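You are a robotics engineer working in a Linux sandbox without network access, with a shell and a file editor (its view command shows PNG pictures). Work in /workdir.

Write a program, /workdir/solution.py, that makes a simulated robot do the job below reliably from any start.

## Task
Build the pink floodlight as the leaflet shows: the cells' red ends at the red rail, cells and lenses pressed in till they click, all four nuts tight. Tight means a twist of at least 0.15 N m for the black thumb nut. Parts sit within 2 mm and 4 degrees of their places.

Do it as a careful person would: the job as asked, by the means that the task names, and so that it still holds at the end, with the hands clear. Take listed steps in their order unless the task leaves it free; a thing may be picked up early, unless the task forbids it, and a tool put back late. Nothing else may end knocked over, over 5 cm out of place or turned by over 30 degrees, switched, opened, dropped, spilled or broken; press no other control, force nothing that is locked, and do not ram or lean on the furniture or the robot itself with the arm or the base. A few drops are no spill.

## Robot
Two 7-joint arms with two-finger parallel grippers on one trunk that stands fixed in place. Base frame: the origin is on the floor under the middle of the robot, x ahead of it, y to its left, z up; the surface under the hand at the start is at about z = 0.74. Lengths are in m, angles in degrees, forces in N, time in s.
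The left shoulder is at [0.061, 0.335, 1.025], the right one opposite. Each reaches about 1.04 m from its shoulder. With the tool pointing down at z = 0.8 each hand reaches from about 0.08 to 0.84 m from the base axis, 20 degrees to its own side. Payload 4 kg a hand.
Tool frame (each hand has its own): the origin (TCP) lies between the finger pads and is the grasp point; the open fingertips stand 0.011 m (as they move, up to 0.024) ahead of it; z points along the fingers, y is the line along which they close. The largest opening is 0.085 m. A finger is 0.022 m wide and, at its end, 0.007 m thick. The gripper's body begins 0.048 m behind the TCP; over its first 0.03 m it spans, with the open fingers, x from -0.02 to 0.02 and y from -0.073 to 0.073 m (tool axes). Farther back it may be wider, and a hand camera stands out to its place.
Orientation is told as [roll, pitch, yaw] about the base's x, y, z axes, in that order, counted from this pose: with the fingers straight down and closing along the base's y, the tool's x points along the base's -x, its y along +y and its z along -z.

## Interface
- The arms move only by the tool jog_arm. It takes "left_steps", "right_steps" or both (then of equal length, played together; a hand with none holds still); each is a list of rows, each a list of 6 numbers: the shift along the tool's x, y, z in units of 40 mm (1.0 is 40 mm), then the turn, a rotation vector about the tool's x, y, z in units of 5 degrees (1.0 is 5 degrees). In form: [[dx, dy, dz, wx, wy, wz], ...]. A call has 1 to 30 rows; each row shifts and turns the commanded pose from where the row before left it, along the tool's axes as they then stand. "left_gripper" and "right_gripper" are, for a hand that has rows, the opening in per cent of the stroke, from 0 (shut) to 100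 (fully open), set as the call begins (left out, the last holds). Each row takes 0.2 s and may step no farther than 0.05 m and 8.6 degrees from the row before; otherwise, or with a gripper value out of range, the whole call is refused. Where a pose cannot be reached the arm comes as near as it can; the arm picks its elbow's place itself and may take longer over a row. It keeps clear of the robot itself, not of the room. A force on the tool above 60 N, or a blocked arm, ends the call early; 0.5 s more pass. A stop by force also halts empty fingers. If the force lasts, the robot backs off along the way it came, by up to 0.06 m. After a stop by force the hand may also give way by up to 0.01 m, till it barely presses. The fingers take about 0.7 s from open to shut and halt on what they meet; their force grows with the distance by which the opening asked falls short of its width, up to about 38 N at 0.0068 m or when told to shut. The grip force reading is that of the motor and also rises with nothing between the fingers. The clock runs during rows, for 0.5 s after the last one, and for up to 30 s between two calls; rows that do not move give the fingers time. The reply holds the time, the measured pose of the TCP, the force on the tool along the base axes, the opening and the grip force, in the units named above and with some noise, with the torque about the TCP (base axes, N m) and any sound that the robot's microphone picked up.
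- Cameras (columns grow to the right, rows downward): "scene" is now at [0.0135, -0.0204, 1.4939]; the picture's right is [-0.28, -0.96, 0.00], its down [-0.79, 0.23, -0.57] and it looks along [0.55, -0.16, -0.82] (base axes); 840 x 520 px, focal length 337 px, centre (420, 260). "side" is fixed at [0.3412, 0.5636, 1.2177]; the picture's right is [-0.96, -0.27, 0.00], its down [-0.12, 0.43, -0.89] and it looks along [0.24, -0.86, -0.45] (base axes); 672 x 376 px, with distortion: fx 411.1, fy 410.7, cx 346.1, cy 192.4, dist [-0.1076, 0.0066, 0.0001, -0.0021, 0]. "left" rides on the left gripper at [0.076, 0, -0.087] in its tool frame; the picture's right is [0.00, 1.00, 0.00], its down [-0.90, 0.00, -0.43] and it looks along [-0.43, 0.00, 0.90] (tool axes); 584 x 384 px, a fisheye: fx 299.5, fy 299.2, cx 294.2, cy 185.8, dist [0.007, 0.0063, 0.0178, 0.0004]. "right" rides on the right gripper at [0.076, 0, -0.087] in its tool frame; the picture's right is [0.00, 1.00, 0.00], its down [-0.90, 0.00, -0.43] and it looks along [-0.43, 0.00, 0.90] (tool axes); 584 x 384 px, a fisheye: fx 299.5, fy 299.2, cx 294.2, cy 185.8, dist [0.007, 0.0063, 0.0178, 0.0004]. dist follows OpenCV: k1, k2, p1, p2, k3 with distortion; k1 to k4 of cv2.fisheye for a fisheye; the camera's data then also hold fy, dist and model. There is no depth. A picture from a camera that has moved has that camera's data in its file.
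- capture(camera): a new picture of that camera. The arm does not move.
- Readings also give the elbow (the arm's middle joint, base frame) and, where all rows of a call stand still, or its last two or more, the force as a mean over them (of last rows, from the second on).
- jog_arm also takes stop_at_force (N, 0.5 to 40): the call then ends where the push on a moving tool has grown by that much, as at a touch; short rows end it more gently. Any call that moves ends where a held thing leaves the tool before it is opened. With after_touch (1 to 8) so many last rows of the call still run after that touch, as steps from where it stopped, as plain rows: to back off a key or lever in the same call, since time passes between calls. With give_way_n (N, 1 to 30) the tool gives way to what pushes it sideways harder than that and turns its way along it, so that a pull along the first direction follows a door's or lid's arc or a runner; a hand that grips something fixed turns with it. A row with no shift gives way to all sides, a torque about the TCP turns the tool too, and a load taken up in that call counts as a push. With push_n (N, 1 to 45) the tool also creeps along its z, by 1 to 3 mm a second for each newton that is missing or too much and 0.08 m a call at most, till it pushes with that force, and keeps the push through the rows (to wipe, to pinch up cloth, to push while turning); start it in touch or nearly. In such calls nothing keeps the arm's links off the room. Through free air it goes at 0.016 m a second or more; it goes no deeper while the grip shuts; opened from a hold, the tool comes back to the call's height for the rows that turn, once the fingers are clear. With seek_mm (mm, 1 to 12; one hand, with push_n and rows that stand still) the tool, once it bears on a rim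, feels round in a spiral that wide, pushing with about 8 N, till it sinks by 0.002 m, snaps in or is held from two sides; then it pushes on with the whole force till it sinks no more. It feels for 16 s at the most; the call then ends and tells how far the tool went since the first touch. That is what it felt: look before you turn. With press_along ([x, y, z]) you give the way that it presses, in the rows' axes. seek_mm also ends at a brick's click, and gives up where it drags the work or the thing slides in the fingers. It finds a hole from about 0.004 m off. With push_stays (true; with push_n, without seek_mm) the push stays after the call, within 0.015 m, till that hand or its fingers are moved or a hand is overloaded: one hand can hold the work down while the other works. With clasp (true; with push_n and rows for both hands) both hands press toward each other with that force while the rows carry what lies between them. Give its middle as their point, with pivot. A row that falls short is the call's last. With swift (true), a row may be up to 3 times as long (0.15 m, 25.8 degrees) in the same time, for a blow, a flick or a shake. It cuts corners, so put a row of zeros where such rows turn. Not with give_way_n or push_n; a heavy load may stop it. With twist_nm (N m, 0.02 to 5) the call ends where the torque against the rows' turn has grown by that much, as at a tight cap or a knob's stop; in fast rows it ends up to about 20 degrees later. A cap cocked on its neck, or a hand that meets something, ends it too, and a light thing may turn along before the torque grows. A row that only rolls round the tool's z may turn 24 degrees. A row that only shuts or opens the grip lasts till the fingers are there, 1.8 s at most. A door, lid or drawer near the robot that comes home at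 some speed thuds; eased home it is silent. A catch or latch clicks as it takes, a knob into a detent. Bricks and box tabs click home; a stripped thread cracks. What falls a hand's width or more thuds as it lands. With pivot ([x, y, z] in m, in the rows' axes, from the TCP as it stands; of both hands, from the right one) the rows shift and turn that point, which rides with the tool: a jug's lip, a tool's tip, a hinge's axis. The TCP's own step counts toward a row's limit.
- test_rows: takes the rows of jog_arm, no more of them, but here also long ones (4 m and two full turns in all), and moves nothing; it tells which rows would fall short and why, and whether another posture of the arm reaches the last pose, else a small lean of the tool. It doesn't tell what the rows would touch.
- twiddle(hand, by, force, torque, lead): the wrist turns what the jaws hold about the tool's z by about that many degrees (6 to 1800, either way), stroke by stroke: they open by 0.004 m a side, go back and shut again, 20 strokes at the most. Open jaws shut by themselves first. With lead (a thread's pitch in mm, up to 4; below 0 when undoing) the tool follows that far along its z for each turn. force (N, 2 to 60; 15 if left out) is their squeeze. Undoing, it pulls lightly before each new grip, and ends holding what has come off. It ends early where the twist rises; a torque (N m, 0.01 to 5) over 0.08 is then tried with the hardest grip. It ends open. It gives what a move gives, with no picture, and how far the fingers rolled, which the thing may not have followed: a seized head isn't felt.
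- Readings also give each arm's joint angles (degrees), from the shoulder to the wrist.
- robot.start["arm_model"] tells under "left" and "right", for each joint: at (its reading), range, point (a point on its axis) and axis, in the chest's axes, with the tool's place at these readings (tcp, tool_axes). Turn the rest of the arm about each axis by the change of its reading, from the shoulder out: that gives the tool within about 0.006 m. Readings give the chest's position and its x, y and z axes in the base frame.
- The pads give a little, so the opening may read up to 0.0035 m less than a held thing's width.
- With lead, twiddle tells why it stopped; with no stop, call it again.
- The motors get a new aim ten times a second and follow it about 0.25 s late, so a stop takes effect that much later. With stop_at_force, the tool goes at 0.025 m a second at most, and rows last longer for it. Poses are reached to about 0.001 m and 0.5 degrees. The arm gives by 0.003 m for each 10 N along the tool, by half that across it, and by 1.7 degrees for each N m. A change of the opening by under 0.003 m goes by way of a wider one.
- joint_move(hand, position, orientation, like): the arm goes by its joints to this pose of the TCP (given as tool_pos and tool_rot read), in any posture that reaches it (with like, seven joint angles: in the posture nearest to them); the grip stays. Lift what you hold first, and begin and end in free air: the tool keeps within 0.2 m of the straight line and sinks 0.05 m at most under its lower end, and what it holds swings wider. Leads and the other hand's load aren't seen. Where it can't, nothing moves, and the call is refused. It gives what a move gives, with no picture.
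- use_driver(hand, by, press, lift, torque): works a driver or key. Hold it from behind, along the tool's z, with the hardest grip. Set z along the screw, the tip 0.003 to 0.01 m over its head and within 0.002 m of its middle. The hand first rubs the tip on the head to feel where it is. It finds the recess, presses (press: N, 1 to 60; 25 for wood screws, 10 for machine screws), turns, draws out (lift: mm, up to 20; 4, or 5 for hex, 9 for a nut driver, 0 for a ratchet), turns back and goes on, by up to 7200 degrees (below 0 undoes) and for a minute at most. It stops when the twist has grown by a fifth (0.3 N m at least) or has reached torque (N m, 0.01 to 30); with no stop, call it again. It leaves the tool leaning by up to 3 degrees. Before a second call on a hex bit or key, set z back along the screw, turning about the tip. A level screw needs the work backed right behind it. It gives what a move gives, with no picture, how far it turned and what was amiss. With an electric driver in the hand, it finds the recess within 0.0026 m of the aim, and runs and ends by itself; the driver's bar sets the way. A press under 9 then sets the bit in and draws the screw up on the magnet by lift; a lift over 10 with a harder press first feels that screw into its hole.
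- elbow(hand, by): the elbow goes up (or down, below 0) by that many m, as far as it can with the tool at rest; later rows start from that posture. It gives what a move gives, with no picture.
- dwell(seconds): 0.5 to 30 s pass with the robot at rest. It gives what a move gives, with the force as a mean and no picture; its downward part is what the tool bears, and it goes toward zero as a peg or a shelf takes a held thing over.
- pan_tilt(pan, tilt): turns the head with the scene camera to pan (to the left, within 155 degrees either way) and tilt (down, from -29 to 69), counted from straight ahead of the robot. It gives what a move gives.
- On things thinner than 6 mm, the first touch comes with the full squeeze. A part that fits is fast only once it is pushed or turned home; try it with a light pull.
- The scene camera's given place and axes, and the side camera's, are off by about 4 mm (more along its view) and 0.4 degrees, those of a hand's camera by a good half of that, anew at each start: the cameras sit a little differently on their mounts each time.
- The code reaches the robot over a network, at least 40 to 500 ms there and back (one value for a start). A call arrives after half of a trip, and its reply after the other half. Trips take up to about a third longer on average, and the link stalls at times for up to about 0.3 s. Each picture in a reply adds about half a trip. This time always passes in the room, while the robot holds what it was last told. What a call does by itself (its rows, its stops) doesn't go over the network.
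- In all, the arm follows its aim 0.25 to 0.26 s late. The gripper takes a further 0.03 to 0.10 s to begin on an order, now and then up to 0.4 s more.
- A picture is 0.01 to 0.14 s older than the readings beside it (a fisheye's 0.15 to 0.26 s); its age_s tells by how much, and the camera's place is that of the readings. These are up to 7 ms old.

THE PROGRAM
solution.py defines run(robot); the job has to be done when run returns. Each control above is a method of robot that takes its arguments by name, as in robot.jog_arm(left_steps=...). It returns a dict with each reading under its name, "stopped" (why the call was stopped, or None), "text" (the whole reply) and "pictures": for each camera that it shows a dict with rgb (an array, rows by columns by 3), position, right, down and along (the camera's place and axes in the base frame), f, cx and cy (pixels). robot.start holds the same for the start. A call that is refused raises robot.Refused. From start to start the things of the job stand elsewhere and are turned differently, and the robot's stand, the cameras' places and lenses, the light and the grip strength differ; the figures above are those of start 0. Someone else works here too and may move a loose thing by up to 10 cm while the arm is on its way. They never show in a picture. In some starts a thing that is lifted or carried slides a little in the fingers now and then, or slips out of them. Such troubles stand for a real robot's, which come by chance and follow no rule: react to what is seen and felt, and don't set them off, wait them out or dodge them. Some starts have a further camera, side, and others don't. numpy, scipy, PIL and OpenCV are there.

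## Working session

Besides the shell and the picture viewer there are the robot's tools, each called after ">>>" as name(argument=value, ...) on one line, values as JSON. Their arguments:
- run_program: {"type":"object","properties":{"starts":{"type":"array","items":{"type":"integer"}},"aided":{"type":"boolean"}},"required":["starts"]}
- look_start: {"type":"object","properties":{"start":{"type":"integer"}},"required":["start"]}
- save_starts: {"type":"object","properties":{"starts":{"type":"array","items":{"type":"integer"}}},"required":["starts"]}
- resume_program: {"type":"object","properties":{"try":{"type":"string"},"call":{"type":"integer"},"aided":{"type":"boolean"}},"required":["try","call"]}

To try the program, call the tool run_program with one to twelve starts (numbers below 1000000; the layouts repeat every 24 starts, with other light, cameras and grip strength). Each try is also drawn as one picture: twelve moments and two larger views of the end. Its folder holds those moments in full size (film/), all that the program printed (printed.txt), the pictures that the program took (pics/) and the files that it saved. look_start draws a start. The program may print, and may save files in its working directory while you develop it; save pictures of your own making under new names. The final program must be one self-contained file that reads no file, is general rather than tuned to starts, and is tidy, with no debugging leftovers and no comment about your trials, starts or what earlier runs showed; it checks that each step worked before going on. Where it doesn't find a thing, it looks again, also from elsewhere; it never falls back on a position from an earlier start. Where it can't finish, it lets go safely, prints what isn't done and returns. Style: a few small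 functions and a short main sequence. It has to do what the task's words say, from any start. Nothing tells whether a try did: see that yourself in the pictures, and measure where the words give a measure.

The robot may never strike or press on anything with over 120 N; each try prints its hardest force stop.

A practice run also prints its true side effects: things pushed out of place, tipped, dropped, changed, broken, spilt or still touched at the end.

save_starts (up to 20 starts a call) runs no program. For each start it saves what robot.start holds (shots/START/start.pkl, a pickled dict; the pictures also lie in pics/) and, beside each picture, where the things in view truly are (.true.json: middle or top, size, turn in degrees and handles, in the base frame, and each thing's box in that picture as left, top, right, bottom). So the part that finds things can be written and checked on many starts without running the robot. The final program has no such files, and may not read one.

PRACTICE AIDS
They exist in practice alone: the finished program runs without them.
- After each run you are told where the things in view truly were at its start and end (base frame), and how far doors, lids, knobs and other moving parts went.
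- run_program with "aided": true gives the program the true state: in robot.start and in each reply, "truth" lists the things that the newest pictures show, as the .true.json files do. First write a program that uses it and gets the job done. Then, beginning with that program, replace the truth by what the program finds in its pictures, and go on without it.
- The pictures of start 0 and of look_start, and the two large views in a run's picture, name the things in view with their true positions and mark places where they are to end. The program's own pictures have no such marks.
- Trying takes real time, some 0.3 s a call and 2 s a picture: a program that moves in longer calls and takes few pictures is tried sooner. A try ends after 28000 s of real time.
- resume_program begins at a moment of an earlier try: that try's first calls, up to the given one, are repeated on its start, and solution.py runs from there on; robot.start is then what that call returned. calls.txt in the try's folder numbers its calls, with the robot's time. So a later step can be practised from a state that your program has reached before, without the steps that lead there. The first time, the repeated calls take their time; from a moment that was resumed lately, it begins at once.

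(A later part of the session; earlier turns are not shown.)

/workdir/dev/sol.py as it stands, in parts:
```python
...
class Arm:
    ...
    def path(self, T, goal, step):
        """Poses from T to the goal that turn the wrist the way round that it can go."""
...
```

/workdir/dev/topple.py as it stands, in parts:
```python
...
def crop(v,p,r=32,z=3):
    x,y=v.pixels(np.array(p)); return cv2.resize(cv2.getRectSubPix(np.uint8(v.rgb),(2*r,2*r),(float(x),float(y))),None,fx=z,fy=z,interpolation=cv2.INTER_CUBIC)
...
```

View /workdir/dev/sheet_052_end.png

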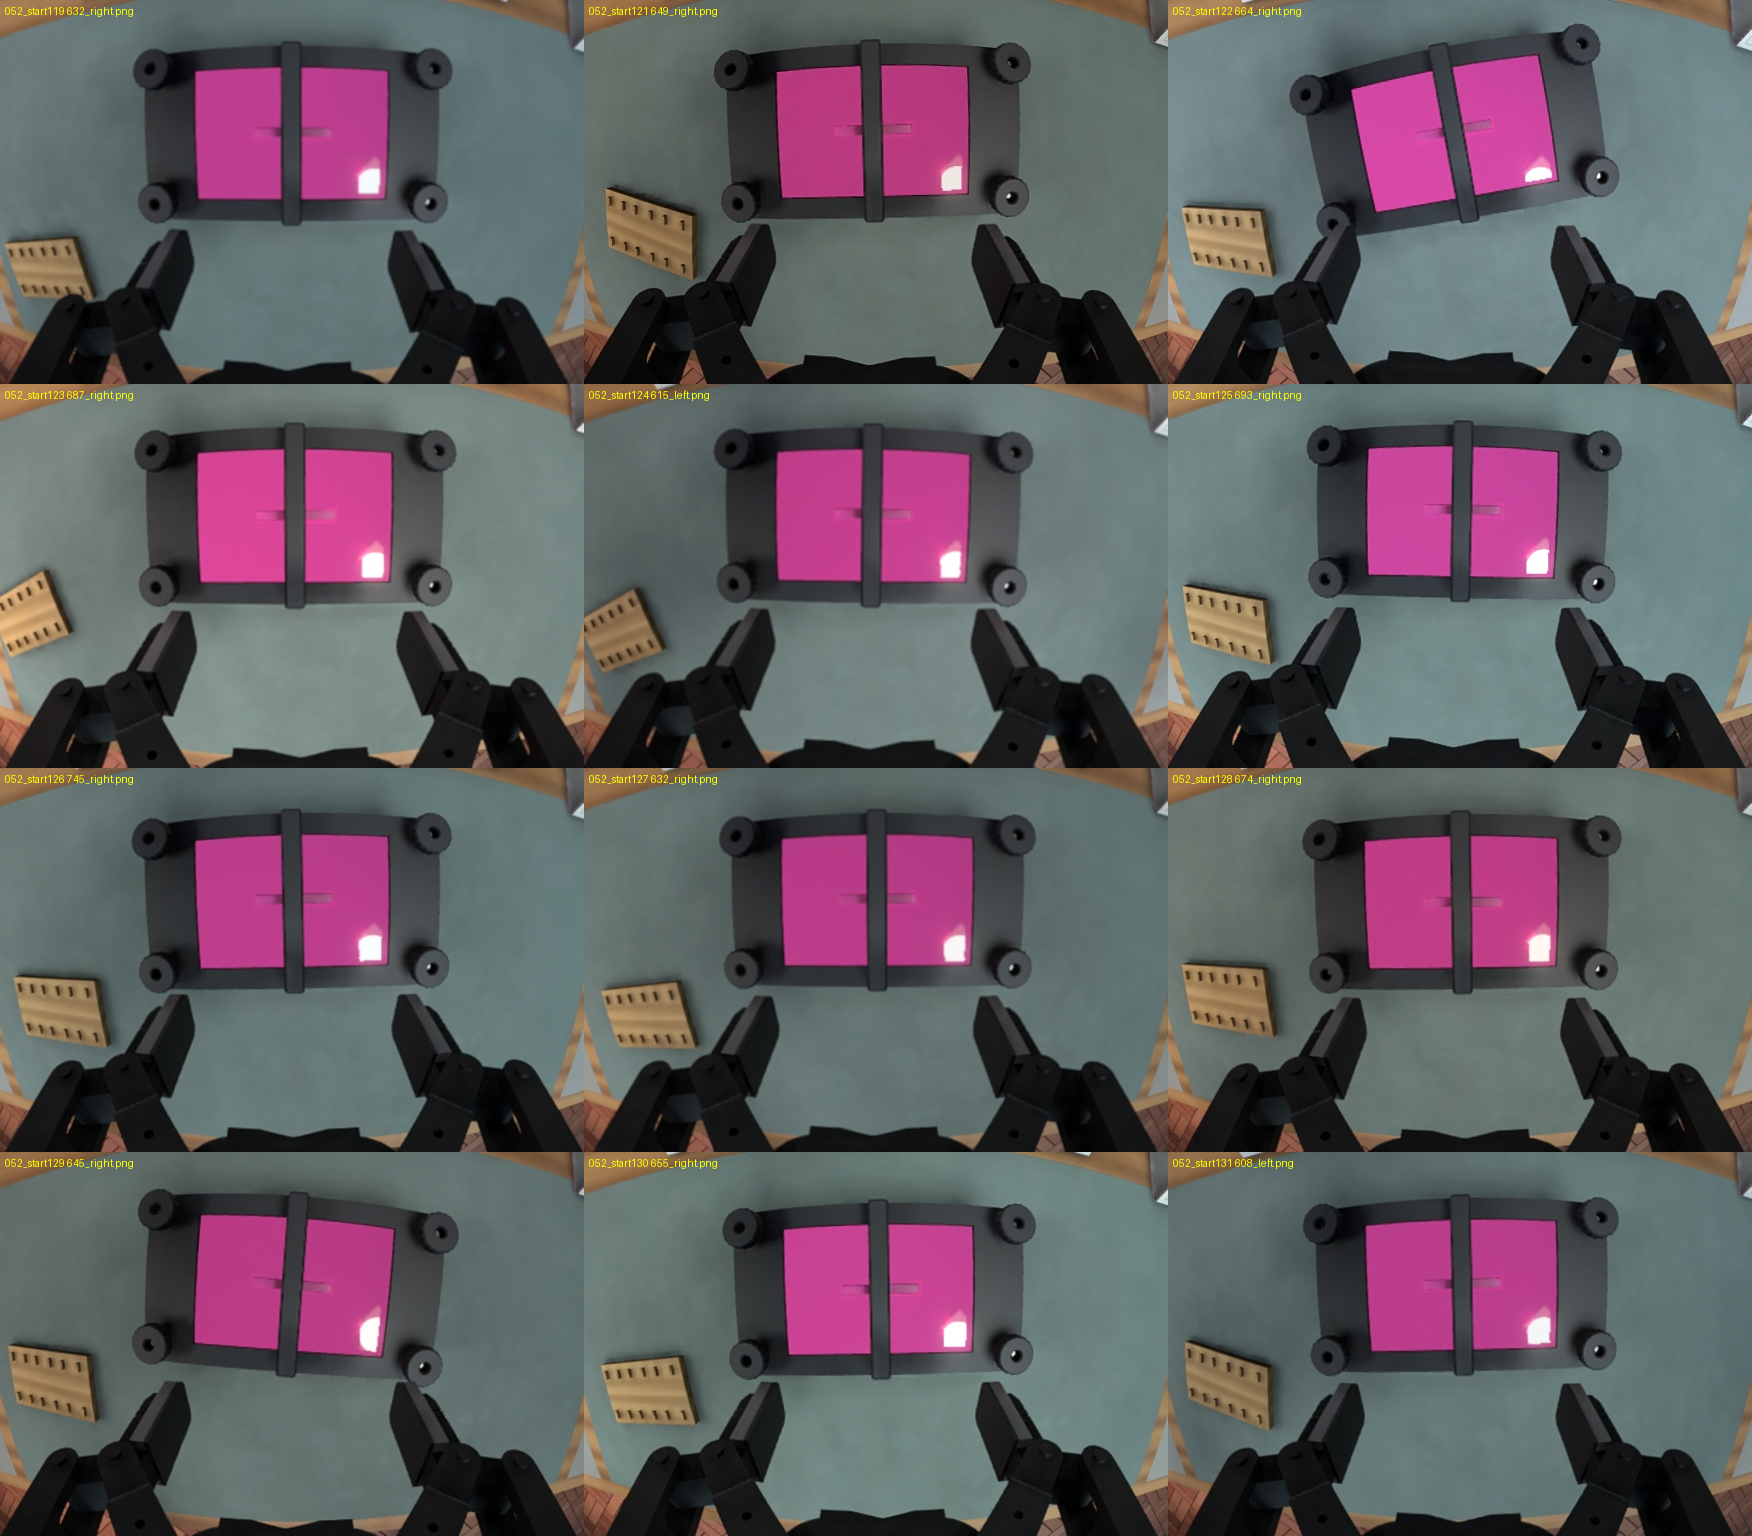

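```bash
cd /workdir; python3 - <<'E'
import glob,os
from PIL import Image, ImageDraw
ds=sorted(glob.glob('runs/052_start*'))
W,H=330,200
sheet=Image.new('RGB',(W*5,H*12))
for i,d in enumerate(ds):
    ps=glob.glob(d+'/pics/*.png')
    ps.sort(key=lambda p:int(os.path.basename(p).split('_')[0]))
    c=[a for a,b in zip(ps,ps[1:]) if 'scene' in b and ('left' in a or 'right' in a) and int(os.path.basename(a).split('_')[0])>60]
    for j,p in enumerate(c[1:6]):
        im=Image.open(p).convert('RGB').crop((125,40,455,240))
        ImageDraw.Draw(im).text((3,3),d[9:]+' '+os.path.basename(p),fill=(255,255,0))
        sheet.paste(im,(j*W,i*H))
sheet.crop((0,0,W*5,H*6)).save('dev/sheet_052_cells_a.png')
sheet.crop((0,H*6,W*5,H*12)).save('dev/sheet_052_cells_b.png')
E
```

```text
(no output)
```

View /workdir/dev/sheet_052_cells_a.png

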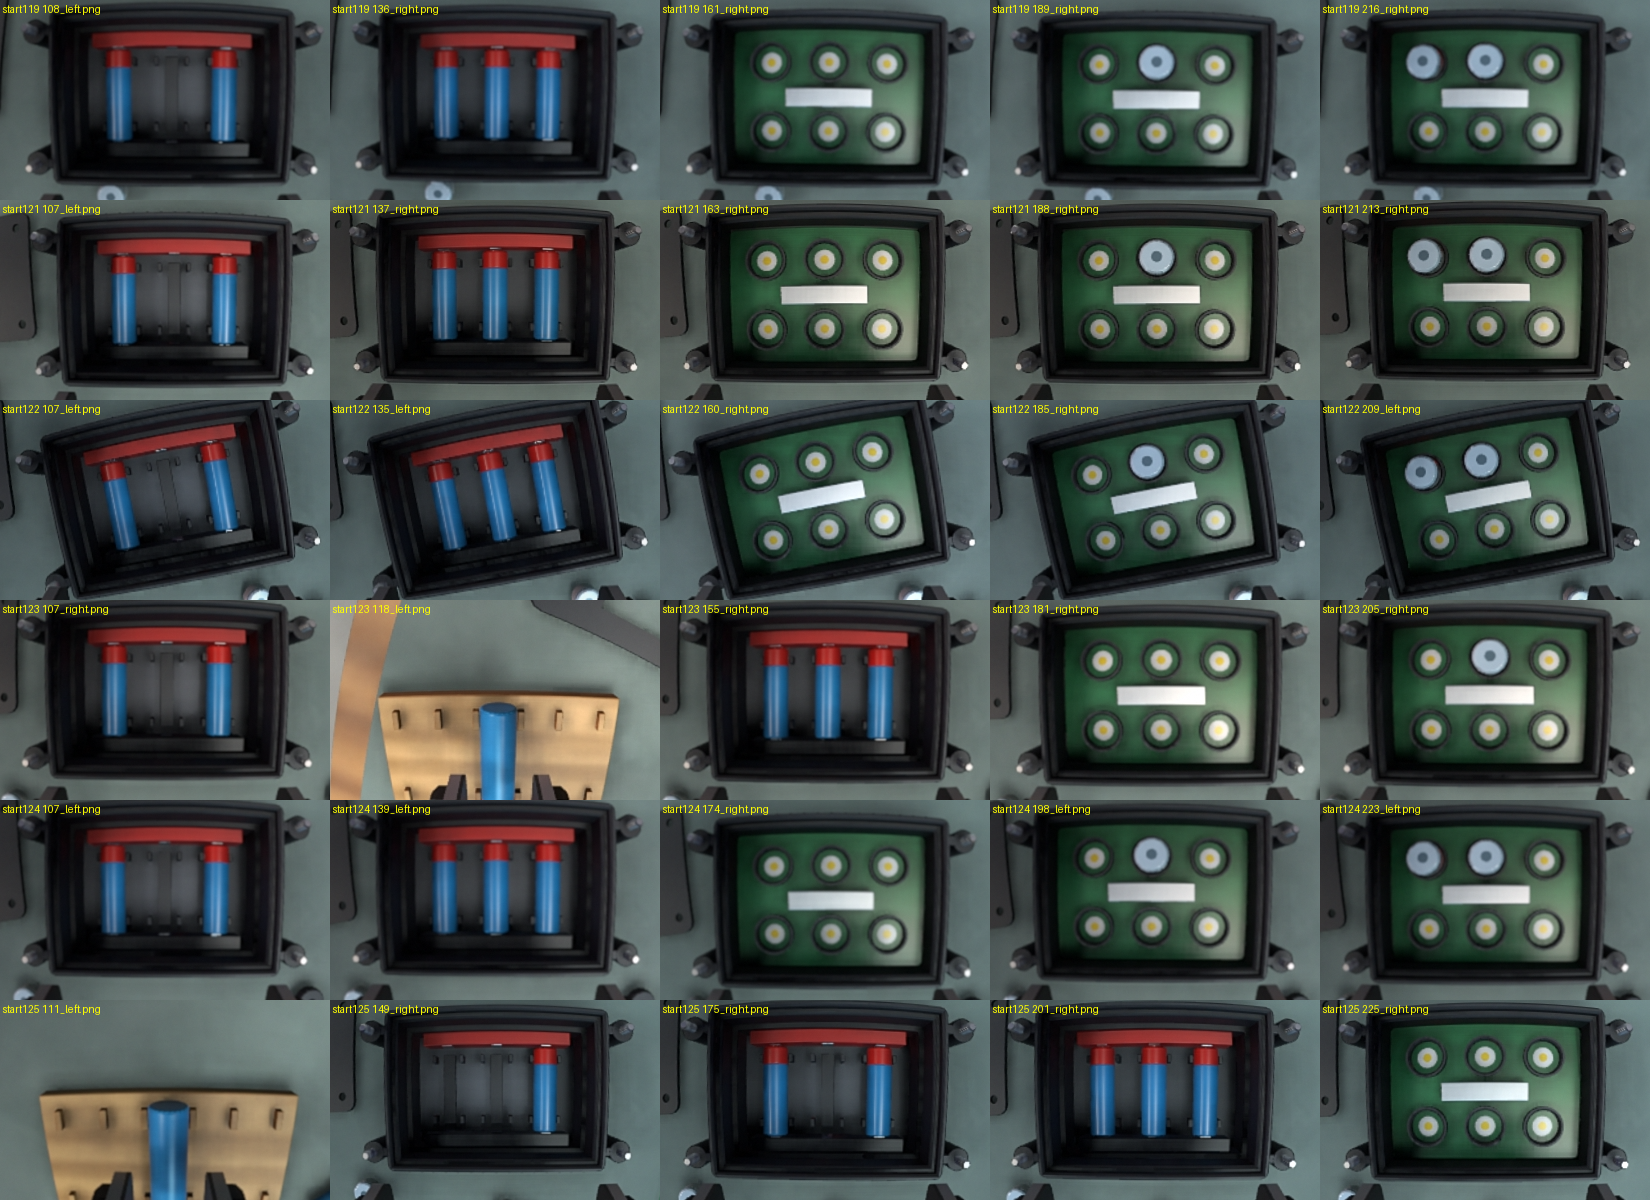

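View /workdir/dev/sheet_052_cells_b.png

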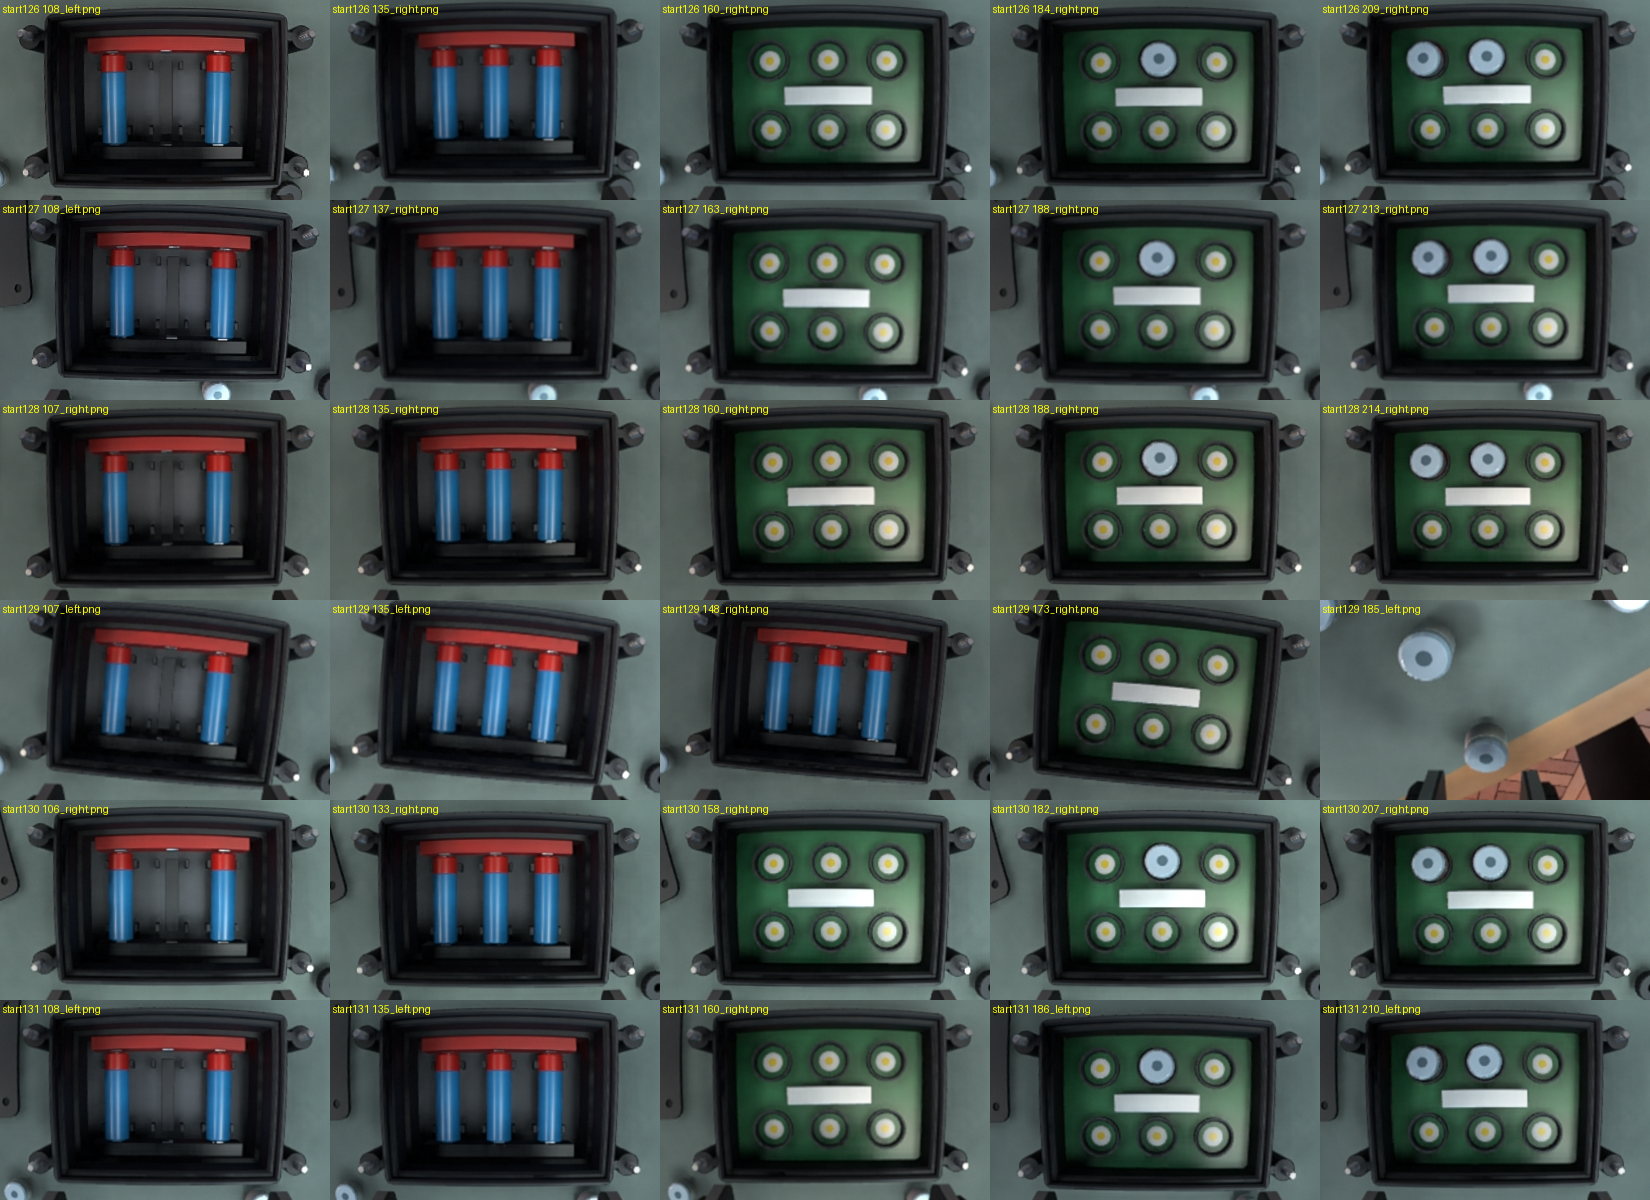

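```bash
cd /workdir; for d in runs/052_start*; do cmp -s solution.py $d/solution.py && echo "$d same: $(tr '\n' '|' < $d/printed.txt | cut -c1-260)"; done; grep -nE "open\(|pickle|imwrite|\.save\(|truth" solution.py
```

```text
runs/052_start119 same: The floodlight is built.|
runs/052_start121 same: the nut is no longer where it was; trying again|The floodlight is built.|
runs/052_start122 same: the filter is no longer where it was; trying again|the nut has shifted in the fingers; trying again|The floodlight is built.|
runs/052_start123 same: the nut has shifted in the fingers; trying again|The floodlight is built.|
runs/052_start124 same: The floodlight is built.|
runs/052_start125 same: the cell is no longer where it was; trying again|The floodlight is built.|
runs/052_start126 same: the lens is no longer where it was; trying again|the nut has shifted in the fingers; trying again|the nut has shifted in the fingers; trying again|The floodlight is built.|
runs/052_start127 same: The floodlight is built.|
runs/052_start128 same: the nut has shifted in the fingers; trying again|The floodlight is built.|
runs/052_start129 same: the board is no longer where it was; trying again|The floodlight is built.|
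runs/052_start130 same: the nut has shifted in the fingers; trying again|The floodlight is built.|
runs/052_start131 same: The floodlight is built.|
```

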